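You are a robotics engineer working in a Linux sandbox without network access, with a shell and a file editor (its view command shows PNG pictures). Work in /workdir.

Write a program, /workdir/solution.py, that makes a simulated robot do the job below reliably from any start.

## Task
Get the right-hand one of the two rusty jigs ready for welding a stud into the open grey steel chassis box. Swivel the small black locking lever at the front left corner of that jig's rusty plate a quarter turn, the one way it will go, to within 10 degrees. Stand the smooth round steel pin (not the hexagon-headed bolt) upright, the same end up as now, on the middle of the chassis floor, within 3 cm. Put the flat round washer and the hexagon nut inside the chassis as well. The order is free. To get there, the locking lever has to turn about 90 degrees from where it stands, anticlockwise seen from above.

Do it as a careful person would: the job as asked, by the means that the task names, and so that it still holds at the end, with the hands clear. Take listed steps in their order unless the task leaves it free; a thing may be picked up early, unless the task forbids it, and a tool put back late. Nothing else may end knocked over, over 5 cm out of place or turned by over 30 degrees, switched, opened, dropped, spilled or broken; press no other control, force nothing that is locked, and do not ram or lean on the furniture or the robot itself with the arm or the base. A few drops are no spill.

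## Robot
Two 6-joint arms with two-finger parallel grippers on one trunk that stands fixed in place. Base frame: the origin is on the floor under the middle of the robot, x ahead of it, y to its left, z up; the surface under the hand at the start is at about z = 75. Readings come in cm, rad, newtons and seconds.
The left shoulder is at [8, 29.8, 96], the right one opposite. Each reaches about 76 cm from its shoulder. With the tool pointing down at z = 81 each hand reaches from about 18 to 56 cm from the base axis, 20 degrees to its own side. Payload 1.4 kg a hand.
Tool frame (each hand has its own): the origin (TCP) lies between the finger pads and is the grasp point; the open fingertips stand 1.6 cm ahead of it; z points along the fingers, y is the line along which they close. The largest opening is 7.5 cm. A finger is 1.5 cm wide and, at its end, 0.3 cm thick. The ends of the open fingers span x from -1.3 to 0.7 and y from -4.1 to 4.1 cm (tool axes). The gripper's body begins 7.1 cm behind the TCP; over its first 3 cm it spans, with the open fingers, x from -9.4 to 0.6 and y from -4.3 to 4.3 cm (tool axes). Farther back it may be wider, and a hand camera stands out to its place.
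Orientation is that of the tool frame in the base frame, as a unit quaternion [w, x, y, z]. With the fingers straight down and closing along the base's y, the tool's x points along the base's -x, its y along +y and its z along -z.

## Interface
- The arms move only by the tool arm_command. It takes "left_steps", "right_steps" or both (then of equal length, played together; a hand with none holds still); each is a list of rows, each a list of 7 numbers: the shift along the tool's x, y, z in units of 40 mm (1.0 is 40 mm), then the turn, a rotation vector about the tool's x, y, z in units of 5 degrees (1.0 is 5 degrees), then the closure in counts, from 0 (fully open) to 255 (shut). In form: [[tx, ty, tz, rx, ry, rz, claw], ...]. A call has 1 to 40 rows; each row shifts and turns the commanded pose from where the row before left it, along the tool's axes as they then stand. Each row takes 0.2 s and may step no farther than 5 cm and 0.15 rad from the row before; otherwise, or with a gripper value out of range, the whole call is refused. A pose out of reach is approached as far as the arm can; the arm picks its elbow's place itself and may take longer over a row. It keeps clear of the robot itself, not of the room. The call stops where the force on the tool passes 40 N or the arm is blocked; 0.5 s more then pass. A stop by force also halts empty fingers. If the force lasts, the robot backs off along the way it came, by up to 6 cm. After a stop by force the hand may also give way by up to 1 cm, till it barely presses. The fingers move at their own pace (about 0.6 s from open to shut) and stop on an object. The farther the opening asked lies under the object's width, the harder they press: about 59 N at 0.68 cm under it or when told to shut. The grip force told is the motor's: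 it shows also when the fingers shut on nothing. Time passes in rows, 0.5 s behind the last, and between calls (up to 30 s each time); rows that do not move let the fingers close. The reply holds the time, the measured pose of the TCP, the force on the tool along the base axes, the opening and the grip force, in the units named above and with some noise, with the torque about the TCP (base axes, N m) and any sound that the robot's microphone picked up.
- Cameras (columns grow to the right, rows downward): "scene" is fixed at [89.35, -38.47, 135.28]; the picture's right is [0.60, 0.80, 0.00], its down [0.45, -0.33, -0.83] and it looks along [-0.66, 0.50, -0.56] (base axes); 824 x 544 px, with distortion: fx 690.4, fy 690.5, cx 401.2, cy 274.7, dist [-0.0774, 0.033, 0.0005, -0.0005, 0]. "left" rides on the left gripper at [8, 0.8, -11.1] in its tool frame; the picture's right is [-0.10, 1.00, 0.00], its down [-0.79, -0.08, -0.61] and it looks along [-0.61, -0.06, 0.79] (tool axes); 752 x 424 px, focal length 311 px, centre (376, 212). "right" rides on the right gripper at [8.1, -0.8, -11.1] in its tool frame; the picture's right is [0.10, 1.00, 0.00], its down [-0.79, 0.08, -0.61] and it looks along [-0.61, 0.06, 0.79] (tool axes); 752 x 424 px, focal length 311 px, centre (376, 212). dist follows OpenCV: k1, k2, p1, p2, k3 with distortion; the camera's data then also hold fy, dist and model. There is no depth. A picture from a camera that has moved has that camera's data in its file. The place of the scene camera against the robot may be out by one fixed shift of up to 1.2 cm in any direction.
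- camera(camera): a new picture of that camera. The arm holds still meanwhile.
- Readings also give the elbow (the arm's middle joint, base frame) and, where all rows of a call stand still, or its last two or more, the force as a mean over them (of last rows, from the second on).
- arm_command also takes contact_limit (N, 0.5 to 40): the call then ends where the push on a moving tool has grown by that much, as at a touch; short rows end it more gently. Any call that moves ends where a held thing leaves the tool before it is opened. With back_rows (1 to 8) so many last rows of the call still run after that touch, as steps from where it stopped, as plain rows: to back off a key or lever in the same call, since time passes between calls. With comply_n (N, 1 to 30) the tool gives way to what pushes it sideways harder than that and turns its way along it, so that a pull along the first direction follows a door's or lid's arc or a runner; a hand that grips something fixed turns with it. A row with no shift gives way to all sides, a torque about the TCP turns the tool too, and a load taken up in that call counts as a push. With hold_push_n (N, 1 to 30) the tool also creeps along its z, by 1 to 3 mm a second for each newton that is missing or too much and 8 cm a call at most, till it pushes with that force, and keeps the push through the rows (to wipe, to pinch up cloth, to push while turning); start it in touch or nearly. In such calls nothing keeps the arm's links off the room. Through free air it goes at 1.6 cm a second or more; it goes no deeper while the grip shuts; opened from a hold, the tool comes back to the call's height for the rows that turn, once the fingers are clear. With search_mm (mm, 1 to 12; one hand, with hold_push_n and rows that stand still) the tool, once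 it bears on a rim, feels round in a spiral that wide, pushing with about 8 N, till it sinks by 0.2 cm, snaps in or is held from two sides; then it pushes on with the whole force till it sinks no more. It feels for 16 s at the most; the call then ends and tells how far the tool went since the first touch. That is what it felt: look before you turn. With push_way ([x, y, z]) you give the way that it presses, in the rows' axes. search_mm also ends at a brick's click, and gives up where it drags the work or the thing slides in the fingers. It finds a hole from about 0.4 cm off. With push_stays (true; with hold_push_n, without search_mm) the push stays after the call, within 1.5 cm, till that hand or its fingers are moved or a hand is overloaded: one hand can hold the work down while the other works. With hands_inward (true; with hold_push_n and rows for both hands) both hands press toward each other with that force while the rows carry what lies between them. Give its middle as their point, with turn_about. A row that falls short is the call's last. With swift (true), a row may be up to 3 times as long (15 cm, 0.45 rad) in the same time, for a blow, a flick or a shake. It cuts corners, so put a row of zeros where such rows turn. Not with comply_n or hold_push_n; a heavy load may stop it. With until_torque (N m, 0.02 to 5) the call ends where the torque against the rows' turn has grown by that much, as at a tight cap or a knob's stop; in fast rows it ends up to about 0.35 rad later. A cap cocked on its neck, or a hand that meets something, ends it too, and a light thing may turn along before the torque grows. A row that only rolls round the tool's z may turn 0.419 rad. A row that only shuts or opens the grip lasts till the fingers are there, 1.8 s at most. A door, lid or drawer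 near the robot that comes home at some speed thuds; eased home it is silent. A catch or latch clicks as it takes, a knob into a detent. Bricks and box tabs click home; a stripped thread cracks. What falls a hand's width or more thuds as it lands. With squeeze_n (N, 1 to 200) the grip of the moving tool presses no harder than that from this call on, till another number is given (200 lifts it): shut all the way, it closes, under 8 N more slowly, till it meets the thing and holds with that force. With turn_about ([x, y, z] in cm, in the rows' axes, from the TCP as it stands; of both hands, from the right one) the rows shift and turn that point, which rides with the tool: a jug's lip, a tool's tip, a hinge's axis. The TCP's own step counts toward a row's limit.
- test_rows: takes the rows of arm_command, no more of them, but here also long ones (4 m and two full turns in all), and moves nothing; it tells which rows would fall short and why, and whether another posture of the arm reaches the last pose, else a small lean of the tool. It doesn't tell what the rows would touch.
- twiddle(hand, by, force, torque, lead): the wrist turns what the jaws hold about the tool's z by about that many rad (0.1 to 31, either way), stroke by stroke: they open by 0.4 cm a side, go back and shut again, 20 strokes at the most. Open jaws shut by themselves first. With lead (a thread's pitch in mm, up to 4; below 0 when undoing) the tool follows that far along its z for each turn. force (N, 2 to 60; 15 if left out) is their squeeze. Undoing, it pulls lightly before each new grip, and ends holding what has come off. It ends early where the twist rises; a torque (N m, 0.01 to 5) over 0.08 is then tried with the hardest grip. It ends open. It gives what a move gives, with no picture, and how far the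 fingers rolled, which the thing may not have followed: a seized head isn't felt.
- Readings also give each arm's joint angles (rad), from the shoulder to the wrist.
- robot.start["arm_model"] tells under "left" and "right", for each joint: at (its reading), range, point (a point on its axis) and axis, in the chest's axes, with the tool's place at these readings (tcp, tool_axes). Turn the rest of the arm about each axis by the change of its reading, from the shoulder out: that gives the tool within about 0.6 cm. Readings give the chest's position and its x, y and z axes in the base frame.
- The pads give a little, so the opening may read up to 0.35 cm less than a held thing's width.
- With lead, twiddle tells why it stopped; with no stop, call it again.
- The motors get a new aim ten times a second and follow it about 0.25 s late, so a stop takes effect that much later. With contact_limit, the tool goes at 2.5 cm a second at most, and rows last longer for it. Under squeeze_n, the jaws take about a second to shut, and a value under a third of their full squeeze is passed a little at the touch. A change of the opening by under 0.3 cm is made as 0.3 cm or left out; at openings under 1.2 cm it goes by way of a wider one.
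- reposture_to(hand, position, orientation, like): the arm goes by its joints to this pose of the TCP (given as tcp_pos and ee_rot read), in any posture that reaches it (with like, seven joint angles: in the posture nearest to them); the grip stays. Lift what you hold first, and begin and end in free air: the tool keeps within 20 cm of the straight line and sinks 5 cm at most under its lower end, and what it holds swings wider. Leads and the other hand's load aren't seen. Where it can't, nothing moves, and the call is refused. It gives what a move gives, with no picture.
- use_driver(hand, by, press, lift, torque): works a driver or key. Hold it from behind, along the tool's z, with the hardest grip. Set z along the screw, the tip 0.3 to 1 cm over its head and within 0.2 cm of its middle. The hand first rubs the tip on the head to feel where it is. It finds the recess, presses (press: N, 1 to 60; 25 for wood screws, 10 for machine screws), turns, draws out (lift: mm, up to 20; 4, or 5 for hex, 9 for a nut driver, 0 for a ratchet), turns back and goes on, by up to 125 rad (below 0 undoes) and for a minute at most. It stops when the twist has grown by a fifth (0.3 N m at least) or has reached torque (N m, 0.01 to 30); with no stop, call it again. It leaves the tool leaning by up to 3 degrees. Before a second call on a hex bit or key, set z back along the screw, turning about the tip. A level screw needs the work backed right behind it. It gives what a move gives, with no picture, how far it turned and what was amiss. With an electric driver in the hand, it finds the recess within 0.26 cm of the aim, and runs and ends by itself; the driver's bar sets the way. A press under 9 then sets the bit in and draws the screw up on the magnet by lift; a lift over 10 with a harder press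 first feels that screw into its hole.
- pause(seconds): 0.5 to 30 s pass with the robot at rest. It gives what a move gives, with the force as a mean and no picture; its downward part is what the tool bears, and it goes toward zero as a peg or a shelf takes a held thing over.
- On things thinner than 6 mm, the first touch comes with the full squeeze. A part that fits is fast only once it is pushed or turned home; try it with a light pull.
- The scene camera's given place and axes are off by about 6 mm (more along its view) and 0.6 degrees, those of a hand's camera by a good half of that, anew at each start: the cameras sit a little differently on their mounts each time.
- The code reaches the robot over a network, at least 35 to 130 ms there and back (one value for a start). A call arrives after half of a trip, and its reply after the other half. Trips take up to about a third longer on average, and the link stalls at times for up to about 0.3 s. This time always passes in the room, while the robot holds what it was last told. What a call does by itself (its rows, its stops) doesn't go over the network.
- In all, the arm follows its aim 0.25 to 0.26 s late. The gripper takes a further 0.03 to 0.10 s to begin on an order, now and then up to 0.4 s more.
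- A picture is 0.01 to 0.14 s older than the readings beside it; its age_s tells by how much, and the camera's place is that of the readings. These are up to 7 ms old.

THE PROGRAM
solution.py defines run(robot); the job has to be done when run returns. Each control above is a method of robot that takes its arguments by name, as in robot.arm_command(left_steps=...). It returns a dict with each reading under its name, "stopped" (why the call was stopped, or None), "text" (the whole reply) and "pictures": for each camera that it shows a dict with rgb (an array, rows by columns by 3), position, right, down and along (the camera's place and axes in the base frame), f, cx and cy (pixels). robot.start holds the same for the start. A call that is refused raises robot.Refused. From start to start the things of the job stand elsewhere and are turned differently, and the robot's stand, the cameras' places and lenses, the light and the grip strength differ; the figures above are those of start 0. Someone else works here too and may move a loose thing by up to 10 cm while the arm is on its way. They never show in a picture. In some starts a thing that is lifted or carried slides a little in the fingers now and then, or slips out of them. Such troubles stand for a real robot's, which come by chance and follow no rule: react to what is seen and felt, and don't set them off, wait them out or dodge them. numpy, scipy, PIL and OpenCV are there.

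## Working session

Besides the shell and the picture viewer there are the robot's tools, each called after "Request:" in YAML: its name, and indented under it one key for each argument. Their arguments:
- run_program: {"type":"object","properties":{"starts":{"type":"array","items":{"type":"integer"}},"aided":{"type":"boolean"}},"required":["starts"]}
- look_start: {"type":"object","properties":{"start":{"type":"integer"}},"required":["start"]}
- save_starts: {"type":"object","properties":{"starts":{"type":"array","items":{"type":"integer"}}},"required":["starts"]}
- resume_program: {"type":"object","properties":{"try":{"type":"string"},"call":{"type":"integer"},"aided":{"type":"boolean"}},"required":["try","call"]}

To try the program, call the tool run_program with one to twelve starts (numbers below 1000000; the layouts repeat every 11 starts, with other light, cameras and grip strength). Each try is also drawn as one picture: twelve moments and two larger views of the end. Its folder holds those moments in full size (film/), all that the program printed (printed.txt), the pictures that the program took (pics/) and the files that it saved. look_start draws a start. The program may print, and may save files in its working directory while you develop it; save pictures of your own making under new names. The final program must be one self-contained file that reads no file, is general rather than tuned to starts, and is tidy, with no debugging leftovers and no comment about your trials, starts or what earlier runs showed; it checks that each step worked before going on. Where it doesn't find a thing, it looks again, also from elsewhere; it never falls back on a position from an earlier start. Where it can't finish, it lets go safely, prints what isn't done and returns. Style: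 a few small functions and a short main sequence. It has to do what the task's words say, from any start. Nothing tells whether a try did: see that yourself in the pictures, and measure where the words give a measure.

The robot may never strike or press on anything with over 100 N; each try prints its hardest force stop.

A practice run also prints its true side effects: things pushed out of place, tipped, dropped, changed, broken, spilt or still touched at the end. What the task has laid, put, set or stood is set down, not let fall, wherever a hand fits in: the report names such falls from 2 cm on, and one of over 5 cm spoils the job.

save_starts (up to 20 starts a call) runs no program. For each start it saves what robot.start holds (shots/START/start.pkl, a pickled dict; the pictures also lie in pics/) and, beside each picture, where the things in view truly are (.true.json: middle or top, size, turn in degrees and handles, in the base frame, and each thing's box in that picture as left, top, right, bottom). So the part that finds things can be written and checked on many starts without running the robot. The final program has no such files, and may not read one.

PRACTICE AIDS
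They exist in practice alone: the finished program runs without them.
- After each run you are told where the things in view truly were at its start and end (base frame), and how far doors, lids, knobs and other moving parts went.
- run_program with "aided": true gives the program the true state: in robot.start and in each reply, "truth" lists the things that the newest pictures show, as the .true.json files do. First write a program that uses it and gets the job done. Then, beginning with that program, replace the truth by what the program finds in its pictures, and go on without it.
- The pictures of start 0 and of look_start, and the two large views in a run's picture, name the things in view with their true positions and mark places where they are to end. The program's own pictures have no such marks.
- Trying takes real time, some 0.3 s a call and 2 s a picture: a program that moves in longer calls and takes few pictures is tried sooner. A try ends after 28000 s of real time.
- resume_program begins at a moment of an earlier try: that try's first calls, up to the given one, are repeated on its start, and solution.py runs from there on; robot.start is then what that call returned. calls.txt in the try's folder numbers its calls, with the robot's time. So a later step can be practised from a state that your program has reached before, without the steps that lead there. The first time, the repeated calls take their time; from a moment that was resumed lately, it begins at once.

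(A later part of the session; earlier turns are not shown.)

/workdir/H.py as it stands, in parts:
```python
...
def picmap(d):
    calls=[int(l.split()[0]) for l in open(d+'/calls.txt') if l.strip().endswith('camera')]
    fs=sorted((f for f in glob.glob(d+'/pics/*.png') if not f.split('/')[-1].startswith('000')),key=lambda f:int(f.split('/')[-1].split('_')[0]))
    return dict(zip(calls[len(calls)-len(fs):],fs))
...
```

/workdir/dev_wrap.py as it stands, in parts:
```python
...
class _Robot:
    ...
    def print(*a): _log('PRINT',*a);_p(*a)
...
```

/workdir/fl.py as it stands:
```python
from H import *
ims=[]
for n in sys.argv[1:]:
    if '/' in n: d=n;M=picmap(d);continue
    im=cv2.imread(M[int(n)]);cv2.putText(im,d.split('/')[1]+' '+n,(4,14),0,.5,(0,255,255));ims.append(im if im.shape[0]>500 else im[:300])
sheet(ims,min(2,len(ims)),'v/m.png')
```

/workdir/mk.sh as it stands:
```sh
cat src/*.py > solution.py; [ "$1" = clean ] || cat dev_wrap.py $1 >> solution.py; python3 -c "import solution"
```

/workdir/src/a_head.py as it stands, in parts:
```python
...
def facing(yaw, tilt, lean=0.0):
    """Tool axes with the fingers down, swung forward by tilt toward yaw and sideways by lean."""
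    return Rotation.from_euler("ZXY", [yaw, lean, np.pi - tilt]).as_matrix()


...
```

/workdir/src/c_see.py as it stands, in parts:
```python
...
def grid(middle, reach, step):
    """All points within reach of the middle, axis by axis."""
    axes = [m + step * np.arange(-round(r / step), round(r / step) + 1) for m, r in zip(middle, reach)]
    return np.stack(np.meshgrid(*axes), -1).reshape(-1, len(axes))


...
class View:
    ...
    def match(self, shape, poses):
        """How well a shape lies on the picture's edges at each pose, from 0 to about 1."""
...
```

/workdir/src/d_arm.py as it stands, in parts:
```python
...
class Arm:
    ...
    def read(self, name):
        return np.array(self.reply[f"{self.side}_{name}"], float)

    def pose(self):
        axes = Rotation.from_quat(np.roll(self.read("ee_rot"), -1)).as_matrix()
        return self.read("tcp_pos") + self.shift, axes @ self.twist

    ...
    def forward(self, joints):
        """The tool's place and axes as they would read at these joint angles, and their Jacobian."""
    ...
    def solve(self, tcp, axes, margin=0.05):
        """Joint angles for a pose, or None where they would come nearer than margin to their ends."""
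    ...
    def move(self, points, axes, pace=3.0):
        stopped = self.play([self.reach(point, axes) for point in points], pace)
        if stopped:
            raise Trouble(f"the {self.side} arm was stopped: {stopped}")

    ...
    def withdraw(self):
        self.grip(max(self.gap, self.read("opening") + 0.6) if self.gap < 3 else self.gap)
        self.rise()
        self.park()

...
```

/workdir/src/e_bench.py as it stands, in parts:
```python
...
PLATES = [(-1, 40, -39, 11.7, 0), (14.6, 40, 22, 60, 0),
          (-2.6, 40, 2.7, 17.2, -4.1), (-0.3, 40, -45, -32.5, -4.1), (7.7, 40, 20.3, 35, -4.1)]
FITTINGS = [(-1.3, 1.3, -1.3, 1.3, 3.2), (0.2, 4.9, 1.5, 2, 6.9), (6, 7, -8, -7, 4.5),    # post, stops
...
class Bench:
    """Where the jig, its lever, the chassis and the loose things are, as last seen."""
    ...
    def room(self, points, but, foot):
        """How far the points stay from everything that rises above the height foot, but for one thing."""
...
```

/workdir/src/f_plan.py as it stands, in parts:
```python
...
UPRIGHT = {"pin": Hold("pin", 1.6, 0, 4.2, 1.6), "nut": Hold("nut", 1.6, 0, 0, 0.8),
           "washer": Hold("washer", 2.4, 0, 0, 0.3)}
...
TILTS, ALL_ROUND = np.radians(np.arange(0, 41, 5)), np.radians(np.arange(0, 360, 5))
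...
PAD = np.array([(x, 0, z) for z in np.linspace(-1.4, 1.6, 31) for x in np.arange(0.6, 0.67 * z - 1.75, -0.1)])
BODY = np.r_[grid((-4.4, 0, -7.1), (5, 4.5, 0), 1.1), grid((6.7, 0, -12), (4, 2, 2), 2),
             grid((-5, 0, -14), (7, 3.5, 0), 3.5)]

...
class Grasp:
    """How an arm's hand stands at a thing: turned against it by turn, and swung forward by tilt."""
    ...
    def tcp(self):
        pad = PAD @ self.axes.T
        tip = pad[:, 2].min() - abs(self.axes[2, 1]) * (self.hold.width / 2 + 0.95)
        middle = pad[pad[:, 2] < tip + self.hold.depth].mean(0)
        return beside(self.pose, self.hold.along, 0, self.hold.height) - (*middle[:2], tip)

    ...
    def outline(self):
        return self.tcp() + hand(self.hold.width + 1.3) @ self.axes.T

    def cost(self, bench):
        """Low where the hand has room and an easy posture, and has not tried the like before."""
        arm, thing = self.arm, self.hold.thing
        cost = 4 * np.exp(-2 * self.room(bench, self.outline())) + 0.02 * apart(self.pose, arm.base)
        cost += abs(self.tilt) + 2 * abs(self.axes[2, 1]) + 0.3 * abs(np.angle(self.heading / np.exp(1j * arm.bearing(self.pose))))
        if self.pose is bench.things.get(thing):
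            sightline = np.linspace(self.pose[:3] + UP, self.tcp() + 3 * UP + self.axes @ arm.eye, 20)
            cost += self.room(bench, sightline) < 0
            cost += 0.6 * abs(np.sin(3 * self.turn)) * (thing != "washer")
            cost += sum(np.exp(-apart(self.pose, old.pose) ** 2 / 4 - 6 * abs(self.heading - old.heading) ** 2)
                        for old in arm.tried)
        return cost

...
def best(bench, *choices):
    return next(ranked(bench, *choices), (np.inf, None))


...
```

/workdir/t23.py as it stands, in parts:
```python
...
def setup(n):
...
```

Request:
run_program:
  starts: [107,109,101,110,111,112]
  aided: true

```text
start 107: the program ran to its end; ended at 567 s after 254 calls; force stops 0; side effects: none; picture: runs/018_start107/film.png
truly, at the start (base frame, cm): locking lever middle [34.8, 13.1, 82.6], turned to 0.0 degrees (shut 0.0, open 90.0); stop pin middle [29.5, 19.5, 77.9], turned 22.0 degrees; steel chassis middle [49.5, -1.5, 84.6], turned -90.0 degrees; washer middle [37.8, 33.7, 75.1], turned 135.0 degrees; nut middle [25.7, 23.9, 75.4], turned 82.0 degrees; right swing clamp arm middle [47.6, -22.4, 90.5], turned to 0.0 degrees (shut 0.0, open 90.0); right swing clamp rod middle [51.6, -22.4, 87.3], slid to 0.0 (shut 0.0, open 1.2); air tube offcut middle [44.2, -38.8, 75.3], turned -90.0 degrees; start box lead middle [26.5, -31.0, 74.4]; steel strip middle [55.4, -36.7, 75.1], turned -72.0 degrees; red start button middle [51.1, -49.2, 82.8], slid to -0.0 (shut 0.0, open 0.4); start button box middle [50.4, -48.5, 78.9], turned -48.0 degrees; left swing clamp arm middle [48.5, 20.0, 91.7], turned to 0.0 degrees (shut 0.0, open 90.0); left swing clamp rod middle [46.2, 20.0, 87.5], slid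 to 0.0 (shut 0.0, open 3.0); bolt middle [28.0, -2.9, 75.9], turned -90.0 degrees; hammer middle [47.8, -72.0, 76.5], turned -105.0 degrees
truly, at the end (base frame, cm): locking lever middle [34.0, 12.3, 82.6], turned to 90.0 degrees (shut 0.0, open 90.0); stop pin middle [49.8, -1.5, 83.1], turned 84.0 degrees; steel chassis middle [49.5, -1.5, 84.6], turned -90.0 degrees; washer middle [49.7, 5.9, 80.3], turned 135.0 degrees; nut middle [46.4, 5.4, 80.6], turned 179.0 degrees; start box lead middle [26.5, -31.0, 74.4]; right swing clamp arm middle [47.6, -22.4, 90.5], turned to 0.0 degrees (shut 0.0, open 90.0); left swing clamp rod middle [46.2, 20.0, 87.5], slid to 0.0 (shut 0.0, open 3.0); left swing clamp arm middle [48.5, 20.0, 91.7], turned to 0.0 degrees (shut 0.0, open 90.0); right swing clamp rod middle [51.6, -22.4, 87.3], slid to 0.0 (shut 0.0, open 1.2); foot switch middle [33.6, 54.6, 79.3], turned -90.0 degrees; pedal lead middle [25.6, 38.9, 66.1]; air tube offcut middle [44.2, -38.8, 75.3], turned -90.0 degrees; bolt middle [28.0, -2.9, 75.9], turned -90.0 degrees; earth lead middle [25.9, 4.1, 67.6]; start button box middle [50.4, -48.5, 78.9], turned -48.0 degrees
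truly, parts that move: locking lever turns from 0 (shut) to 90 (open) degrees: 0 at the start, 0 to 90 on the way, 90 at the end; right swing clamp arm turns from 0 (shut) to 90 (open) degrees: 0 at the start, 0 to 0 on the way, 0 at the end; right swing clamp rod slides from 0 (shut) to 12 (open) mm: 0 at the start, 0 to 0 on the way, 0 at the end; red start button slides from 0 (shut) to 4 (open) mm: -0 at the start, -0 to -0 on the way, -0 at the end; left swing clamp arm turns from 0 (shut) to 90 (open) degrees: 0 at the start, 0 to 0 on the way, 0 at the end; left swing clamp rod slides from 0 (shut) to 30 (open) mm: 0 at the start, 0 to 0 on the way, 0 at the end; rear jig near clamp rod slides from 0 (shut) to 25 (open) mm: 0 at the start, 0 to 0 on the way, 0 at the end; rear jig near clamp arm turns from 0 (shut) to 90 (open) degrees: 0 at the start, 0 to 0 on the way, 0 at the end
The jig is ready.

start 109: the program ran to its end; ended at 615 s after 275 calls; force stops 0; side effects: none; picture: runs/018_start109/film.png
truly, at the start (base frame, cm): locking lever middle [29.8, 8.1, 82.6], turned to 0.0 degrees (shut 0.0, open 90.0); stop pin middle [24.4, 3.7, 77.9], turned 47.0 degrees; steel chassis middle [44.5, -6.5, 84.6], turned -90.0 degrees; washer middle [24.5, 29.1, 75.1], turned -157.0 degrees; nut middle [22.8, 14.9, 75.4], turned -169.0 degrees; right swing clamp arm middle [42.6, -27.4, 90.5], turned to 0.0 degrees (shut 0.0, open 90.0); right swing clamp rod middle [46.6, -27.4, 87.3], slid to 0.0 (shut 0.0, open 1.2); start box lead middle [21.5, -36.0, 74.4]; left swing clamp arm middle [43.5, 15.0, 91.7], turned to 0.0 degrees (shut 0.0, open 90.0); left swing clamp rod middle [41.2, 15.0, 87.5], slid to 0.0 (shut 0.0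, open 3.0); air tube offcut middle [39.2, -43.8, 75.3], turned -90.0 degrees; steel strip middle [50.4, -41.7, 75.1], turned -72.0 degrees; bolt middle [23.0, -6.6, 75.9], turned -90.0 degrees; red start button middle [46.1, -54.2, 82.8], slid to -0.0 (shut 0.0, open 0.4); start button box middle [45.4, -53.5, 78.9], turned -48.0 degrees; earth lead middle [20.9, -0.9, 67.6]
truly, at the end (base frame, cm): locking lever middle [29.0, 7.3, 82.6], turned to 90.0 degrees (shut 0.0, open 90.0); stop pin middle [44.6, -6.6, 83.1], turned -30.0 degrees; steel chassis middle [44.5, -6.5, 84.6], turned -90.0 degrees; washer middle [44.4, 0.4, 80.3], turned 94.0 degrees; nut middle [41.7, 0.6, 80.6], turned -59.0 degrees; right swing clamp arm middle [42.6, -27.4, 90.5], turned to 0.0 degrees (shut 0.0, open 90.0); start box lead middle [21.5, -36.0, 74.4]; left swing clamp rod middle [41.2, 15.0, 87.5], slid to 0.0 (shut 0.0, open 3.0); left swing clamp arm middle [43.5, 15.0, 91.7], turned to 0.0 degrees (shut 0.0, open 90.0); right swing clamp rod middle [46.6, -27.4, 87.3], slid to 0.0 (shut 0.0, open 1.2); foot switch middle [28.6, 49.6, 79.3], turned -90.0 degrees; bolt middle [23.0, -6.6, 75.9], turned -90.0 degrees; pedal lead middle [20.6, 33.9, 66.1]; air tube offcut middle [39.2, -43.8, 75.3], turned -90.0 degrees; rear jig near clamp rod middle [47.9, 47.1, 88.3], slid to 0.0 (shut 0.0, open 2.5); rear jig near clamp arm middle [47.9, 49.4, 92.7], turned to 0.0 degrees (shut 0.0, open 90.0)
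truly, parts that move: locking lever turns from 0 (shut) to 90 (open) degrees: 0 at the start, 0 to 90 on the way, 90 at the end; right swing clamp arm turns from 0 (shut) to 90 (open) degrees: 0 at the start, 0 to 0 on the way, 0 at the end; right swing clamp rod slides from 0 (shut) to 12 (open) mm: 0 at the start, 0 to 0 on the way, 0 at the end; left swing clamp arm turns from 0 (shut) to 90 (open) degrees: 0 at the start, 0 to 0 on the way, 0 at the end; left swing clamp rod slides from 0 (shut) to 30 (open) mm: 0 at the start, 0 to 0 on the way, 0 at the end; red start button slides from 0 (shut) to 4 (open) mm: -0 at the start, -0 to -0 on the way, -0 at the end; rear jig near clamp rod slides from 0 (shut) to 25 (open) mm: 0 at the start, 0 to 0 on the way, 0 at the end; rear jig near clamp arm turns from 0 (shut) to 90 (open) degrees: 0 at the start, 0 to 0 on the way, 0 at the end
the right arm was stopped: out of reach
The jig is ready.

start 101: the program ran to its end; ended at 659 s after 306 calls; force stops 0; side effects: none; picture: runs/018_start101/film.png
truly, at the start (base frame, cm): locking lever middle [34.8, 13.1, 82.6], turned to 0.0 degrees (shut 0.0, open 90.0); stop pin middle [28.5, -8.9, 77.9], turned -62.0 degrees; steel chassis middle [49.5, -1.5, 84.6], turned -90.0 degrees; washer middle [39.1, 31.0, 75.1], turned 103.0 degrees; nut middle [27.4, -2.9, 75.4], turned 147.0 degrees; right swing clamp arm middle [47.6, -22.4, 90.5], turned to 0.0 degrees (shut 0.0, open 90.0); left swing clamp arm middle [48.5, 20.0, 91.7], turned to 0.0 degrees (shut 0.0, open 90.0); right swing clamp rod middle [51.6, -22.4, 87.3], slid to 0.0 (shut 0.0, open 1.2); air tube offcut middle [44.2, -38.8, 75.3], turned -90.0 degrees; start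 box lead middle [26.5, -31.0, 74.4]; steel strip middle [55.4, -36.7, 75.1], turned -72.0 degrees; bolt middle [28.0, -15.7, 75.9], turned -90.0 degrees; red start button middle [51.1, -49.2, 82.8], slid to -0.0 (shut 0.0, open 0.4); start button box middle [50.4, -48.5, 78.9], turned -48.0 degrees; rear jig near clamp rod middle [52.9, 52.1, 88.3], slid to 0.0 (shut 0.0, open 2.5); foot switch middle [33.6, 54.6, 79.3], turned -90.0 degrees
truly, at the end (base frame, cm): locking lever middle [34.0, 12.3, 82.6], turned to 90.0 degrees (shut 0.0, open 90.0); stop pin middle [49.7, -1.5, 83.1], turned -147.0 degrees; steel chassis middle [49.5, -1.5, 84.6], turned -90.0 degrees; washer middle [46.2, 5.5, 80.3], turned 15.0 degrees; nut middle [46.4, -8.5, 80.6], turned 119.0 degrees; start box lead middle [26.5, -31.0, 74.4]; bolt middle [28.0, -15.7, 75.9], turned -90.0 degrees; right swing clamp arm middle [47.6, -22.4, 90.5], turned to 0.0 degrees (shut 0.0, open 90.0); left swing clamp rod middle [46.2, 20.0, 87.5], slid to 0.0 (shut 0.0, open 3.0); left swing clamp arm middle [48.5, 20.0, 91.7], turned to 0.0 degrees (shut 0.0, open 90.0); used test coupon middle [31.2, -58.0, 116.1], turned -90.0 degrees; right swing clamp rod middle [51.6, -22.4, 87.3], slid to 0.0 (shut 0.0, open 1.2); foot switch middle [33.6, 54.6, 79.3], turned -90.0 degrees; pedal lead middle [25.6, 38.9, 66.1]; air tube offcut middle [44.2, -38.8, 75.3], turned -90.0 degrees; copper offcut middle [6.9, -60.2, 116.2], turned -88.0 degrees
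truly, parts that move: locking lever turns from 0 (shut) to 90 (open) degrees: 0 at the start, 0 to 90 on the way, 90 at the end; right swing clamp arm turns from 0 (shut) to 90 (open) degrees: 0 at the start, 0 to 0 on the way, 0 at the end; left swing clamp arm turns from 0 (shut) to 90 (open) degrees: 0 at the start, 0 to 0 on the way, 0 at the end; right swing clamp rod slides from 0 (shut) to 12 (open) mm: 0 at the start, 0 to 0 on the way, 0 at the end; red start button slides from 0 (shut) to 4 (open) mm: -0 at the start, -0 to -0 on the way, -0 at the end; rear jig near clamp rod slides from 0 (shut) to 25 (open) mm: 0 at the start, 0 to 0 on the way, 0 at the end; rear jig near clamp arm turns from 0 (shut) to 90 (open) degrees: 0 at the start, 0 to 0 on the way, 0 at the end; left swing clamp rod slides from 0 (shut) to 30 (open) mm: 0 at the start, 0 to 0 on the way, 0 at the end
the nut is no longer where it was
The jig is ready.

start 110: the program ran to its end; ended at 563 s after 266 calls; force stops 0; side effects: none; picture: runs/018_start110/film.png
truly, at the start (base frame, cm): locking lever middle [34.8, 13.1, 82.6], turned to 0.0 degrees (shut 0.0, open 90.0); stop pin middle [29.0, 9.2, 77.9], turned 123.0 degrees; steel chassis middle [49.5, -1.5, 84.6], turned -90.0 degrees; washer middle [28.9, 35.1, 75.1], turned -120.0 degrees; nut middle [26.5, 21.3, 75.4], turned 113.0 degrees; right swing clamp arm middle [47.6, -22.4, 90.5], turned to 0.0 degrees (shut 0.0, open 90.0); right swing clamp rod middle [51.6, -22.4, 87.3], slid to 0.0 (shut 0.0, open 1.2); air tube offcut middle [44.2, -38.8, 75.3], turned -90.0 degrees; start box lead middle [26.5, -31.0, 74.4]; steel strip middle [55.4, -36.7, 75.1], turned -72.0 degrees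; red start button middle [51.1, -49.2, 82.8], slid to -0.0 (shut 0.0, open 0.4); left swing clamp arm middle [48.5, 20.0, 91.7], turned to 0.0 degrees (shut 0.0, open 90.0); start button box middle [50.4, -48.5, 78.9], turned -48.0 degrees; left swing clamp rod middle [46.2, 20.0, 87.5], slid to 0.0 (shut 0.0, open 3.0); bolt middle [28.0, -6.2, 75.9], turned -90.0 degrees; foot switch middle [33.6, 54.6, 79.3], turned -90.0 degrees
truly, at the end (base frame, cm): locking lever middle [34.0, 12.3, 82.6], turned to 90.0 degrees (shut 0.0, open 90.0); stop pin middle [49.4, -1.6, 83.1], turned 95.0 degrees; steel chassis middle [49.5, -1.5, 84.6], turned -90.0 degrees; washer middle [49.7, 5.4, 80.3], turned 170.0 degrees; nut middle [46.2, 5.4, 80.6], turned 179.0 degrees; start box lead middle [26.5, -31.0, 74.4]; right swing clamp arm middle [47.6, -22.4, 90.5], turned to 0.0 degrees (shut 0.0, open 90.0); left swing clamp rod middle [46.2, 20.0, 87.5], slid to 0.0 (shut 0.0, open 3.0); left swing clamp arm middle [48.5, 20.0, 91.7], turned to 0.0 degrees (shut 0.0, open 90.0); bolt middle [28.0, -6.2, 75.9], turned -90.0 degrees; right swing clamp rod middle [51.6, -22.4, 87.3], slid to 0.0 (shut 0.0, open 1.2); foot switch middle [33.6, 54.6, 79.3], turned -90.0 degrees; pedal lead middle [25.6, 38.9, 66.1]; air tube offcut middle [44.2, -38.8, 75.3], turned -90.0 degrees; red start button middle [51.1, -49.2, 82.8], slid to -0.0 (shut 0.0, open 0.4); earth lead middle [25.9, 4.1, 67.6]
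truly, parts that move: locking lever turns from 0 (shut) to 90 (open) degrees: 0 at the start, 0 to 90 on the way, 90 at the end; right swing clamp arm turns from 0 (shut) to 90 (open) degrees: 0 at the start, 0 to 0 on the way, 0 at the end; right swing clamp rod slides from 0 (shut) to 12 (open) mm: 0 at the start, 0 to 0 on the way, 0 at the end; red start button slides from 0 (shut) to 4 (open) mm: -0 at the start, -0 to -0 on the way, -0 at the end; left swing clamp arm turns from 0 (shut) to 90 (open) degrees: 0 at the start, 0 to 0 on the way, 0 at the end; left swing clamp rod slides from 0 (shut) to 30 (open) mm: 0 at the start, 0 to 0 on the way, 0 at the end; rear jig near clamp rod slides from 0 (shut) to 25 (open) mm: 0 at the start, 0 to 0 on the way, 0 at the end; rear jig near clamp arm turns from 0 (shut) to 90 (open) degrees: 0 at the start, 0 to 0 on the way, 0 at the end
The jig is ready.

start 111: the program ran to its end; ended at 562 s after 266 calls; force stops 0; side effects: none; picture: runs/018_start111/film.png
truly, at the start (base frame, cm): locking lever middle [34.8, 8.1, 82.6], turned to 0.0 degrees (shut 0.0, open 90.0); stop pin middle [31.2, -4.1, 77.9], turned 66.0 degrees; steel chassis middle [49.5, -6.5, 84.6], turned -90.0 degrees; washer middle [33.5, 27.6, 75.1], turned 77.0 degrees; nut middle [26.0, -12.8, 75.4], turned -55.0 degrees; start box lead middle [26.5, -36.0, 74.4]; left swing clamp rod middle [46.2, 15.0, 87.5], slid to 0.0 (shut 0.0, open 3.0); bolt middle [28.0, -19.3, 75.9], turned -90.0 degrees; left swing clamp arm middle [48.5, 15.0, 91.7], turned to 0.0 degrees (shut 0.0, open 90.0); right swing clamp arm middle [47.6, -27.4, 90.5], turned to 0.0 degrees (shut 0.0, open 90.0); right swing clamp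 rod middle [51.6, -27.4, 87.3], slid to 0.0 (shut 0.0, open 1.2); rear jig near clamp rod middle [52.9, 47.1, 88.3], slid to 0.0 (shut 0.0, open 2.5); foot switch middle [33.6, 49.6, 79.3], turned -90.0 degrees; air tube offcut middle [44.2, -43.8, 75.3], turned -90.0 degrees; rear jig near clamp arm middle [52.9, 49.4, 92.7], turned to 0.0 degrees (shut 0.0, open 90.0); pedal lead middle [25.6, 33.9, 66.1]
truly, at the end (base frame, cm): locking lever middle [34.0, 7.3, 82.6], turned to 90.0 degrees (shut 0.0, open 90.0); stop pin middle [50.0, -6.2, 83.1], turned 14.0 degrees; steel chassis middle [49.5, -6.5, 84.6], turned -90.0 degrees; washer middle [46.8, 0.3, 80.3], turned -22.0 degrees; nut middle [46.7, -13.6, 80.6], turned -120.0 degrees; start box lead middle [26.5, -36.0, 74.4]; bolt middle [28.0, -19.3, 75.9], turned -90.0 degrees; right swing clamp arm middle [47.6, -27.4, 90.5], turned to 0.0 degrees (shut 0.0, open 90.0); left swing clamp rod middle [46.2, 15.0, 87.5], slid to 0.0 (shut 0.0, open 3.0); foot switch middle [33.6, 49.6, 79.3], turned -90.0 degrees; left swing clamp arm middle [48.5, 15.0, 91.7], turned to 0.0 degrees (shut 0.0, open 90.0); right swing clamp rod middle [51.6, -27.4, 87.3], slid to 0.0 (shut 0.0, open 1.2); pedal lead middle [25.6, 33.9, 66.1]; air tube offcut middle [44.2, -43.8, 75.3], turned -90.0 degrees; used test coupon middle [31.2, -63.0, 116.1], turned -90.0 degrees; rear jig near clamp arm middle [52.9, 49.4, 92.7], turned to 0.0 degrees (shut 0.0, open 90.0)
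truly, parts that move: locking lever turns from 0 (shut) to 90 (open) degrees: 0 at the start, 0 to 90 on the way, 90 at the end; left swing clamp rod slides from 0 (shut) to 30 (open) mm: 0 at the start, 0 to 0 on the way, 0 at the end; left swing clamp arm turns from 0 (shut) to 90 (open) degrees: 0 at the start, 0 to 0 on the way, 0 at the end; right swing clamp arm turns from 0 (shut) to 90 (open) degrees: 0 at the start, 0 to 0 on the way, 0 at the end; right swing clamp rod slides from 0 (shut) to 12 (open) mm: 0 at the start, 0 to 0 on the way, 0 at the end; rear jig near clamp rod slides from 0 (shut) to 25 (open) mm: 0 at the start, 0 to 0 on the way, 0 at the end; rear jig near clamp arm turns from 0 (shut) to 90 (open) degrees: 0 at the start, 0 to 0 on the way, 0 at the end; red start button slides from 0 (shut) to 4 (open) mm: -0 at the start, -0 to -0 on the way, -0 at the end
The jig is ready.

start 112: the program ran to its end; ended at 1257 s after 522 calls; force stops 0; side effects: none; picture: runs/018_start112/film.png
truly, at the start (base frame, cm): locking lever middle [34.8, 13.1, 82.6], turned to 0.0 degrees (shut 0.0, open 90.0); stop pin middle [28.5, -8.9, 77.9], turned -62.0 degrees; steel chassis middle [49.5, -1.5, 84.6], turned -90.0 degrees; washer middle [39.1, 31.0, 75.1], turned 103.0 degrees; nut middle [27.4, -2.9, 75.4], turned 147.0 degrees; right swing clamp arm middle [47.6, -22.4, 90.5], turned to 0.0 degrees (shut 0.0, open 90.0); right swing clamp rod middle [51.6, -22.4, 87.3], slid to 0.0 (shut 0.0, open 1.2); air tube offcut middle [44.2, -38.8, 75.3], turned -90.0 degrees; start box lead middle [26.5, -31.0, 74.4]; steel strip middle [55.4, -36.7, 75.1], turned -72.0 degrees; bolt middle [28.0, -15.7, 75.9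], turned -90.0 degrees; red start button middle [51.1, -49.2, 82.8], slid to -0.0 (shut 0.0, open 0.4); start button box middle [50.4, -48.5, 78.9], turned -48.0 degrees; foot switch middle [33.6, 54.6, 79.3], turned -90.0 degrees; rear jig near clamp arm middle [52.9, 54.4, 92.7], turned to 0.0 degrees (shut 0.0, open 90.0); rear jig near clamp rod middle [52.9, 52.1, 88.3], slid to 0.0 (shut 0.0, open 2.5)
truly, at the end (base frame, cm): locking lever middle [34.0, 12.3, 82.6], turned to 90.0 degrees (shut 0.0, open 90.0); stop pin middle [49.8, -1.2, 83.1], turned -147.0 degrees; steel chassis middle [49.5, -1.5, 84.6], turned -90.0 degrees; washer middle [46.3, 5.7, 80.3], turned 14.0 degrees; nut middle [33.9, -10.2, 75.4], turned 153.0 degrees; start box lead middle [26.5, -31.0, 74.4]; bolt middle [28.0, -15.7, 75.9], turned -90.0 degrees; right swing clamp arm middle [47.6, -22.4, 90.5], turned to 0.0 degrees (shut 0.0, open 90.0); left swing clamp rod middle [46.2, 20.0, 87.5], slid to 0.0 (shut 0.0, open 3.0); left swing clamp arm middle [48.5, 20.0, 91.7], turned to 0.0 degrees (shut 0.0, open 90.0); foot switch middle [33.6, 54.6, 79.3], turned -90.0 degrees; pedal lead middle [25.6, 38.9, 66.1]; right swing clamp rod middle [51.6, -22.4, 87.3], slid to 0.0 (shut 0.0, open 1.2); air tube offcut middle [44.2, -38.8, 75.3], turned -90.0 degrees; red start button middle [51.1, -49.2, 82.8], slid to -0.0 (shut 0.0, open 0.4); earth lead middle [25.9, 4.1, 67.6]
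truly, parts that move: locking lever turns from 0 (shut) to 90 (open) degrees: 0 at the start, 0 to 90 on the way, 90 at the end; right swing clamp arm turns from 0 (shut) to 90 (open) degrees: 0 at the start, 0 to 0 on the way, 0 at the end; right swing clamp rod slides from 0 (shut) to 12 (open) mm: 0 at the start, 0 to 0 on the way, 0 at the end; red start button slides from 0 (shut) to 4 (open) mm: -0 at the start, -0 to -0 on the way, -0 at the end; rear jig near clamp arm turns from 0 (shut) to 90 (open) degrees: 0 at the start, 0 to 0 on the way, 0 at the end; rear jig near clamp rod slides from 0 (shut) to 25 (open) mm: 0 at the start, 0 to 0 on the way, 0 at the end; left swing clamp rod slides from 0 (shut) to 30 (open) mm: 0 at the start, 0 to 0 on the way, 0 at the end; left swing clamp arm turns from 0 (shut) to 90 (open) degrees: 0 at the start, 0 to 0 on the way, 0 at the end
the right arm was stopped: stopped in row 14 (right hand): the held thing left the tool; the commanded pose is now the measured one
the nut is no longer where it was
the nut is not to be seen
the nut is not to be seen
the nut is not to be seen
the nut is not to be seen
the nut is not to be seen
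the nut is not to be seen
the nut is not to be seen
the nut is not to be seen
the nut is not to be seen
the nut is not to be seen
the nut is not to be seen
Not done: nut
```

```bash
cd /workdir && grep -E "PRINT|STOPPED|PLAN|TRUTH (nut|stop)|find nut" runs/018_start112/log.txt | cut -c1-230 | head -40; echo; grep -B8 -A3 "PRINT the right" runs/018_start109/log.txt | cut -c1-230; echo; grep -E "PRINT|STOPPED|PLAN|TRUTH nut" runs/018_start101/log.txt | cut -c1-230
```

```text
  8 TRUTH stop pin {'centre': [28.5, -8.9, 77.9], 'size': [1.9, 1.6, 5.8], 'yaw': -62.0, 'tilt': 0, 'foot_top_z': [75.0, 80.8]}
  8 TRUTH nut {'centre': [27.4, -2.9, 75.4], 'size': [1.9, 1.6, 0.8], 'yaw': 147.0, 'tilt': 0, 'foot_top_z': [75.0, 75.8]}
 23 find nut [27.54 -2.56 74.92  0.48] 0.74 [0.52 0.45 0.75 0.73 0.47 0.01 0.01]
 23 PLAN right pin a0.0 at [28.64 -8.59 74.91  0.  ] yaw120 turn120 tilt15 lean-0.0 room1.6 cost 1.5 -> right pin a0.0 at [49.56 -1.13 80.25  0.  ] yaw35 turn35 tilt15 lean0.0 room3.1
 40 TRUTH stop pin {'centre': [42.1, -5.7, 96.4], 'size': [1.9, 1.6, 5.8], 'yaw': -147.0, 'tilt': 1, 'foot_top_z': [93.5, 99.3]}
 41 STOPPED stopped in row 14 (right hand): the held thing left the tool; the commanded pose is now the measured one
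 41 PRINT the right arm was stopped: stopped in row 14 (right hand): the held thing left the tool; the commanded pose is now the measured one
 49 TRUTH stop pin {'centre': [49.6, -1.1, 83.1], 'size': [1.9, 1.6, 5.8], 'yaw': -146.0, 'tilt': 0, 'foot_top_z': [80.2, 86.0]}
 64 find nut [27.39 -2.71 75.06  0.47] 0.73 [0.57 0.54 0.74 0.73 0.62 0.01 0.01]
 64 PLAN right pin a0.0 at [49.57 -1.03 80.17 -0.4 ] yaw37 turn60 tilt15 lean-0.0 room3.0 cost 1.3 -> right pin a0.0 at [49.49 -1.26 80.25  0.  ] yaw35 turn35 tilt15 lean0.0 room3.1
 79 TRUTH stop pin {'centre': [42.4, -5.8, 95.5], 'size': [1.9, 1.6, 5.8], 'yaw': -148.0, 'tilt': 0, 'foot_top_z': [92.6, 98.4]}
100 TRUTH stop pin {'centre': [49.8, -1.2, 83.1], 'size': [1.9, 1.6, 5.8], 'yaw': -147.0, 'tilt': 0, 'foot_top_z': [80.2, 86.0]}
115 find nut [27.48 -2.64 75.02  0.44] 0.73 [0.63 0.61 0.74 0.72 0.59 0.01 0.01]
115 PLAN right nut a0.0 at [27.48 -2.64 75.02  0.44] yaw85 turn60 tilt20 lean0.0 room2.4 cost 1.3 -> right nut a0.0 at [49.55 -8.32 80.25  0.  ] yaw20 turn20 tilt20 lean0.0 room1.9
120 find nut [27.4  -2.63 74.84  0.42] 0.85 
122 TRUTH nut {'centre': [33.9, -10.2, 75.4], 'size': [1.9, 1.6, 0.8], 'yaw': 153.0, 'tilt': 0, 'foot_top_z': [75.0, 75.8]}
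122 find nut [26.04 -0.93 74.79  0.54] 0.29 
122 PRINT the nut is no longer where it was
145 find nut [38.28 30.25 75.84  0.26] 0.37 [0.34 0.01 0.39 0.06 0.01 0.01 0.02]
145 PRINT the nut is not to be seen
168 find nut [46.79 37.11 75.8   0.29] 0.34 [0.08 0.02 0.33 0.36 0.11 0.01 0.04]
168 PRINT the nut is not to be seen
191 find nut [46.8  36.89 75.82  1.04] 0.33 [0.06 0.05 0.31 0.34 0.14 0.01 0.01]
191 PRINT the nut is not to be seen
214 find nut [33.86 -9.9  75.03  0.61] 0.41 [0.27 0.25 0.41 0.35 0.04 0.42 0.01]
214 PLAN left washer a0.0 at [39.09 31.18 75.05  1.07] yaw91 turn30 tilt5 lean0.0 room0.8 cost 2.1 -> left washer a0.0 at [46.43  5.64 80.25  0.  ] yaw0 turn0 tilt5 lean0.0 room1.3
277 find nut [46.65 37.16 75.81  0.22] 0.34 [0.08 0.01 0.32 0.37 0.1  0.01 0.01]
338 find nut [46.9  37.17 75.83  0.29] 0.34 [0.21 0.02 0.33 0.35 0.14 0.01 0.2 ]
338 PRINT the nut is not to be seen
361 find nut [ 43.03 -22.02  79.92   0.66] 0.34 [0.32 0.36 0.05 0.06 0.01 0.05 0.01]
361 PRINT the nut is not to be seen
384 find nut [59.58 39.99 80.07  0.11] 0.33 [0.08 0.01 0.33 0.33 0.01 0.01 0.02]
384 PRINT the nut is not to be seen
407 find nut [34.02 -9.75 74.94  0.61] 0.38 [0.19 0.13 0.31 0.04 0.04 0.44 0.01]
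407 PRINT the nut is not to be seen
430 find nut [45.6  42.82 75.96  0.2 ] 0.35 [0.33 0.12 0.36 0.01 0.01 0.01 0.11]
430 PRINT the nut is not to be seen
453 find nut [46.74 37.12 75.86  0.36] 0.35 [0.14 0.03 0.32 0.37 0.06 0.01 0.01]
453 PRINT the nut is not to be seen
476 find nut [ 43.15 -22.28  79.89  -0.25] 0.33 [0.33 0.33 0.02 0.02 0.02 0.03 0.01]

 72 find washer [24.54 29.28 75.07  1.03] 0.94 [0.89 0.95 0.93 0.05 0.62 0.01 0.85]
 72 find nut [22.88 15.08 75.05  0.14] 0.76 [0.78 0.72 0.74 0.64 0.48 0.01 0.54]
 72 find pin [44.62 -6.45 80.24  0.53] 0.68 [0.02 0.39 0.63 0.04 0.74 0.45 0.54]
 72 find fallen pin [23.11 -6.04 75.37  1.53] 0.7 [ 0.76  0.63  0.36  0.28  0.14 -1.76 -1.76]
 72 PLAN right nut a0.0 at [22.88 15.08 75.05  0.14] yaw78 turn70 tilt5 lean0.0 room1.8 cost 1.5 -> right nut a0.0 at [ 41.55 -13.42  80.25   0.  ] yaw0 turn0 tilt5 lean0.0 room1.5
 74 align [ 0.55 -0.54 -0.65] 0.23
 74 look right tcp [23.4  14.16 93.85] shift [ 0.55 -1.43 -0.62] twist [-2.16  2.75 -0.79]
 75 grip 2.9 -> 2.91 0.0 [23.43 14.2  93.68]
 76 PRINT the right arm was stopped: out of reach
 77 grip 7.5 -> 7.5 0.0 [ 20.06  29.87 100.27]
 80 grip 3.51 -> 3.5 0.0 [23.39 14.21 92.99]
 84 look left tcp [ 20.78  10.72 100.14] shift [0. 0. 0.] twist [-1.34  0.28  0.01]

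  8 TRUTH nut {'centre': [27.4, -2.9, 75.4], 'size': [1.9, 1.6, 0.8], 'yaw': 147.0, 'tilt': 0, 'foot_top_z': [75.0, 75.8]}
 23 PLAN right pin a0.0 at [28.6  -8.55 74.94  0.02] yaw121 turn120 tilt15 lean0.0 room1.6 cost 1.5 -> right pin a0.0 at [49.54 -1.05 80.25  0.  ] yaw35 turn35 tilt15 lean0.0 room3.1
 74 PLAN right nut a0.0 at [27.46 -2.7  75.02  0.47] yaw87 turn60 tilt20 lean0.0 room2.4 cost 1.3 -> right nut a0.0 at [49.48 -8.5  80.25  0.  ] yaw25 turn25 tilt20 lean-0.0 room1.6
 81 TRUTH nut {'centre': [27.7, -8.7, 75.4], 'size': [1.9, 1.6, 0.8], 'yaw': 159.0, 'tilt': 0, 'foot_top_z': [75.0, 75.8]}
 81 PRINT the nut is no longer where it was
104 PLAN right nut a0.0 at [27.7  -8.39 75.05  0.74] yaw43 turn0 tilt5 lean0.0 room0.8 cost 1.5 -> right nut a0.0 at [46.46 -8.09 80.25  0.  ] yaw0 turn0 tilt5 lean0.0 room1.5
150 TRUTH nut {'centre': [38.4, -12.5, 93.8], 'size': [1.9, 1.6, 0.8], 'yaw': 147.0, 'tilt': 0, 'foot_top_z': [93.4, 94.2]}
171 TRUTH nut {'centre': [46.4, -8.5, 80.6], 'size': [1.9, 1.6, 0.8], 'yaw': 119.0, 'tilt': 0, 'foot_top_z': [80.2, 81.0]}
186 PLAN left washer a0.0 at [39.19 31.31 75.05  0.07] yaw89 turn85 tilt5 lean0.0 room0.7 cost 2.1 -> left washer a0.0 at [46.53  5.66 80.25  0.  ] yaw0 turn0 tilt5 lean0.0 room1.4
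306 PRINT The jig is ready.
```

```bash
cd /workdir && cat > moves.py <<'E'
import glob,re,ast,numpy as np
for f in sorted(glob.glob('runs/*/log.txt')):
    last={};jig=None
    for l in open(f):
        m=re.match(r'\s*(\d+) TRUTH (.*?) (\{.*)',l)
        if not m: continue
        d=ast.literal_eval(m[3]);c=np.array(d['centre']);n=m[2]
        if n=='locking lever' and jig is None: jig=c[:2]-(0,.8)
        if n in last and jig is not None and abs(c[2]-last[n][2])<1.2 and np.linalg.norm(c-last[n])>1.5: print(f.split('/')[1],m[1],n,jig,(last[n][:2]-jig).round(1),'->',(c[:2]-jig).round(1),c[2])
        last[n]=c
E
python3 moves.py; python3 -c "
from H import *
print([k for k in picmap('runs/018_start112') if 190<k<216])"; python3 fl.py runs/018_start112 122 204 206 210; grep -n -A3 "^ *76 " runs/018_start109/calls.txt | head -5
```

```text
008_start10 60 nut [29.8  7.3] [-7.   7.6] -> [-4.6 -1. ] 75.4
008_start9 89 nut [29.8  2.3] [-5.   9.7] -> [-6.9 17.2] 75.4
015_start101 67 nut [34.8 12.3] [ -7.4 -15.2] -> [ -3.1 -22.8] 75.4
015_start106 107 washer [34.8  7.3] [-8.3 17.9] -> [-8.2  8.3] 75.1
015_start109 141 nut [29.8  7.3] [-7.   7.6] -> [-4.9  0.3] 75.4
018_start101 81 nut [34.8 12.3] [ -7.4 -15.2] -> [ -7.1 -21. ] 75.4
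018_start112 122 nut [34.8 12.3] [ -7.4 -15.2] -> [ -0.9 -22.5] 75.4
[199, 201, 204, 206, 208, 210, 213]
76:76 191.0 s arm_command
77-77 192.2 s arm_command
78-78 193.2 s arm_command
79-79 194.1 s arm_command
```

View /workdir/v/m.png

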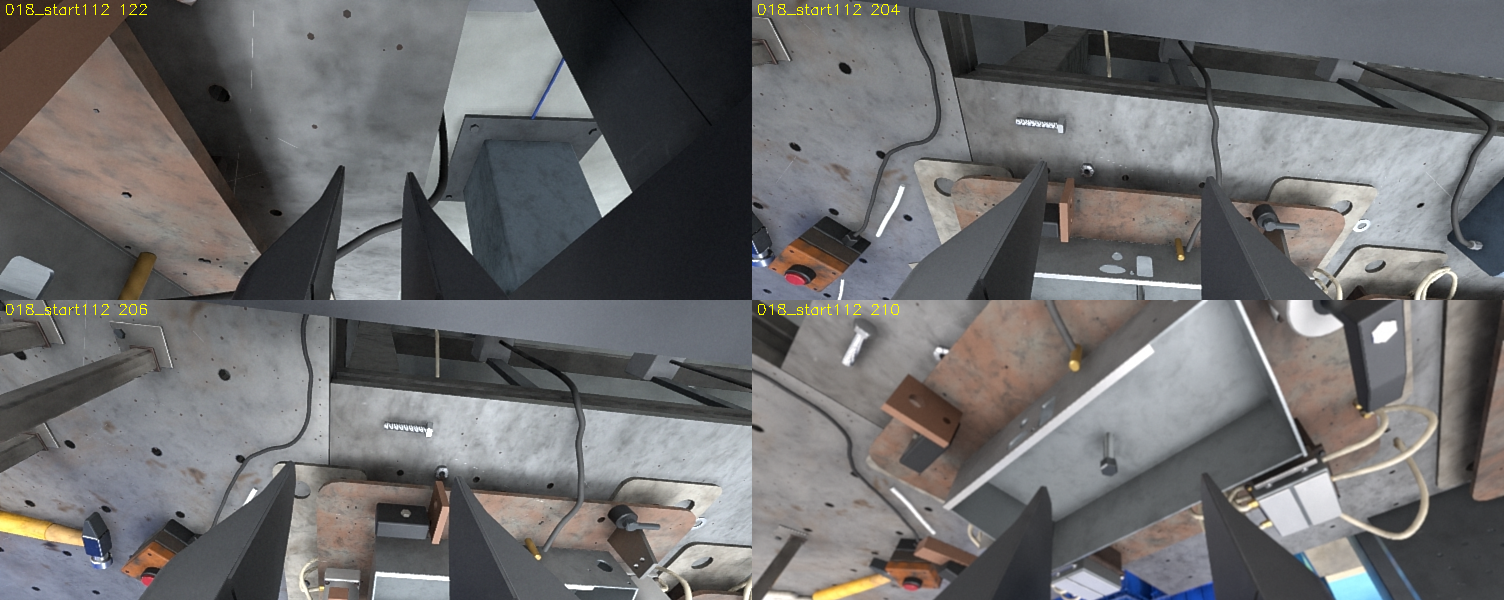

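```bash
cd /workdir && python3 - <<'E'
s=open('src/e_bench.py').read()
s=s.replace('''(7.7, 40, 20.3, 35, -4.1)]''','''(7.7, 40, 20.3, 35, -4.1),
          (-11.2, 40, -33, 60, -5), (-40, 40, -70, -33, -5)]''')
open('src/e_bench.py','w').write(s)
s=open('src/f_plan.py').read()
s=s.replace('''        cost += abs(self.tilt) +''','''        cost += 4 * np.exp(-2 * bench.room(self.tcp() + CAMERA @ self.axes.T, thing, 0))
        cost += abs(self.tilt) +''')
s=s.replace('''BODY = np.r_[grid((-4.4, 0, -7.1), (5, 4.5, 0), 1.1), grid((6.7, 0, -12), (4, 2, 2), 2),
             grid((-5, 0, -14), (7, 3.5, 0), 3.5)]''','''BODY = np.r_[grid((-4.4, 0, -7.1), (5, 4.5, 0), 1.1), grid((-5, 0, -14), (7, 3.5, 0), 3.5)]
CAMERA = grid((6.7, 0, -12), (4, 2, 2), 2)''')
open('src/f_plan.py','w').write(s)
E
cat > t25.py <<'E'
from t23 import *
from multiprocessing import Pool
def job(n):
    arms,b,T=setup(n);b.things={};out=['layout %d'%n]
    ys=(-30,-27,-25,-22.5,-20,-16,-12,-10,-6,-4,-1,2,5,9,13)
    out.append('x\\y  '+''.join('%-9.0f'%y for y in ys))
    for x in (-.9,-1.6,-2.3,-3,-4,-6,-10):
        row='%5.1f '%x
        for y in ys:
            q=b.jig+(x,y,0,.6);q[2]=75.9 if (x>-2.6 and 2.7<y<17.2) else 75;b.things['nut']=q
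            c,g=best(b,arms,[UPRIGHT['nut']],[q],ALL_ROUND[::2],np.radians([0,10,20,30,40,45,50,55,60]))
            row+='-        ' if g is None else '%.0f/%.1f/%-2.0f '%(c,max(0,g.room(b,g.outline())),np.degrees(g.tilt))
        out.append(row)
    return '\n'.join(out)
with Pool(2) as P:
    for o in P.map(job,(2,10)): print(o)
E
python3 t25.py
```

```text
layout 2
x\y  -30      -27      -25      -22      -20      -16      -12      -10      -6       -4       -1       2        5        9        13       
 -0.9 -        -        -        -        -        -        -        -        -        -        -        -        -        -        3/0.7/30 
 -1.6 -        -        -        -        -        -        -        -        -        -        -        -        -        -        2/1.1/30 
 -2.3 -        -        -        -        -        -        -        -        -        -        -        -        8/0.0/20 8/0.0/20 2/1.0/20 
 -3.0 6/0.1/45 6/0.1/45 6/0.1/45 6/0.1/50 7/0.0/40 5/0.2/50 5/0.2/50 -        -        6/0.1/50 -        -        -        -        -        
 -4.0 3/0.7/40 3/0.7/40 3/0.7/40 4/0.8/40 3/0.6/0  3/0.7/40 3/0.7/40 7/0.0/0  -        5/0.2/30 5/0.3/0  5/0.2/45 7/0.0/10 4/0.2/10 4/0.2/10 
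 -6.0 2/1.4/10 2/2.1/0  2/1.8/0  2/2.0/0  1/1.4/0  1/2.1/0  1/1.4/0  5/0.0/0  5/0.1/40 2/1.0/30 2/1.5/0  2/1.2/0  2/1.4/0  1/1.1/10 1/1.2/0  
-10.0 1/3.5/0  1/3.3/0  1/3.2/0  1/3.2/0  1/2.8/0  1/2.6/0  1/1.4/0  3/0.4/0  3/0.4/0  1/1.9/0  1/3.5/0  1/2.2/10 1/2.4/0  1/3.6/0  1/3.6/0  
layout 10
x\y  -30      -27      -25      -22      -20      -16      -12      -10      -6       -4       -1       2        5        9        13       
 -0.9 -        -        -        -        -        -        -        -        -        -        -        -        -        -        3/0.7/30 
 -1.6 -        -        -        -        -        -        -        -        -        -        -        -        -        -        3/0.8/30 
 -2.3 -        -        -        -        -        -        -        -        -        -        -        -        6/0.3/0  6/0.3/0  2/1.2/40 
 -3.0 -        -        -        -        -        -        -        -        -        -        -        -        -        -        -        
 -4.0 3/0.5/40 4/0.5/40 6/0.1/40 5/0.1/0  5/0.3/30 4/0.4/40 4/0.5/40 7/0.0/0  -        5/0.2/30 -        7/0.0/40 -        6/0.0/10 8/0.0/0  
 -6.0 1/1.4/0  2/1.3/40 4/0.7/40 3/0.5/0  1/1.4/0  1/1.4/10 1/1.4/0  5/0.0/0  5/0.1/40 2/1.0/30 2/1.0/40 2/0.7/10 1/1.1/0  1/1.1/10 1/1.1/10 
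-10.0 -        -        -        -        -        -        -        -        -        -        -        -        7/0.0/40 -        -        
```

```bash
cd /workdir && cat > t26.py <<'E'
from t23 import *
arms,b,T=setup(2);b.things={}
for y in (-30,-16,-3,9):
  q=b.jig+(-3,y,-5,0);b.things['nut']=q
  for a in arms:
    print(y,a.side,end=': ')
    for t in (20,30,40,50,60):
        g=Grasp(a,UPRIGHT['nut'],q,0,np.radians(t));j=a.solve(g.tcp(),g.axes,-9)
        print(t,'r%.1f'%g.room(b,g.outline()),None if j is None else j[[1,3,4,5]],end=' ')
    print()
E
python3 t26.py
```

```text
-30 left: 20 r0.2 [1.25 0.68 1.05 1.88] 30 r0.8 [1.14 0.94 0.84 2.05] 40 r1.2 [1.08 1.1  0.67 2.22] 50 r1.1 [1.06 1.22 0.51 2.39] 60 r1.1 [1.06 1.32 0.34 2.56] 
-30 right: 20 r0.2 [0.29 2.46 0.08 1.73] 30 r0.8 [ 0.23  2.62 -0.17  1.83] 40 r1.2 [ 0.23  2.77 -0.46  1.95] 50 r1.1 [ 0.34  2.9  -0.84  2.08] 60 r1.1 [ 0.6   2.98 -1.33  2.21] 
-16 left: 20 r0.2 [0.72 1.72 0.49 1.85] 30 r0.8 [0.66 1.86 0.33 2.01] 40 r1.2 [0.64 1.97 0.16 2.18] 50 r1.1 [ 0.65  2.06 -0.03  2.34] 60 r1.1 [ 0.7   2.13 -0.24  2.51] 
-16 right: 20 r0.2 [0.54 2.04 0.32 1.83] 30 r0.8 [0.49 2.18 0.13 1.97] 40 r1.2 [ 0.47  2.29 -0.07  2.13] 50 r1.1 [ 0.5   2.39 -0.29  2.3 ] 60 r1.1 [ 0.58  2.47 -0.55  2.46] 
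-3 left: 20 r-0.8 [0.43 2.24 0.21 1.8 ] 30 r0.2 [ 0.38  2.38 -0.    1.93] 40 r0.2 [ 0.36  2.51 -0.23  2.08] 50 r0.2 [ 0.41  2.61 -0.49  2.24] 60 r0.2 [ 0.53  2.69 -0.82  2.4 ] 
-3 right: 20 r-0.8 [0.88 1.42 0.66 1.87] 30 r0.2 [0.82 1.56 0.5  2.03] 40 r0.2 [0.79 1.68 0.34 2.2 ] 50 r0.2 [0.79 1.77 0.17 2.37] 60 r0.2 [ 0.82  1.85 -0.02  2.54] 
9 left: 20 r-0.3 [0.25 2.52 0.04 1.69] 30 r-0.3 [ 0.19  2.7  -0.23  1.77] 40 r-0.2 [ 0.19  2.85 -0.55  1.86] 50 r-0.2 [ 0.34  2.99 -0.99  1.96] 60 r-0.3 [ 0.72  3.07 -1.61  2.08] 
9 right: 20 r-0.3 None 30 r-0.3 None 40 r-0.2 [1.3  0.67 0.91 2.22] 50 r-0.2 [1.24 0.86 0.72 2.4 ] 60 r-0.3 [1.22 0.99 0.53 2.57] 
```

```bash
cd /workdir && cat > x3.py <<'E'

def _run(robot):
    b=Bench(robot);L,R=b.arms
    for a in b.arms: a.withdraw()
    def probe(a,poses):
        tcp,axes,_=a.forward(a.aim);rows=[]
        for to,turned in poses:
            to=np.array(to,float)
            rows.append(np.r_[axes.T@(to-tcp)/4,Rotation.from_matrix(axes.T@turned).as_rotvec(degrees=True)/5,0].tolist());tcp,axes=to,turned
        return robot.r.test_rows(**{a.side+'_steps':rows})['text'][:330]
    for t in (0,40,55):
        ax=facing(0,np.radians(t))
        print(t,probe(R,[((38,-15,95),ax)]+[((38-i*.6,-15,76.3),ax) for i in range(36)]))
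    ax=facing(*np.radians([78,5]))
    print('x',probe(R,[((23,15.6,z),ax) for z in (94,92,90,88,86,84,80,77)]))
    R.move([(42,-14,104)],facing(np.radians(53),0,-.6))
    robot.camera(camera='scene');pickle.dump(R.pose(),open('pose.pkl','wb'))
E
sh mk.sh x3.py
```

```text
(no output)
```

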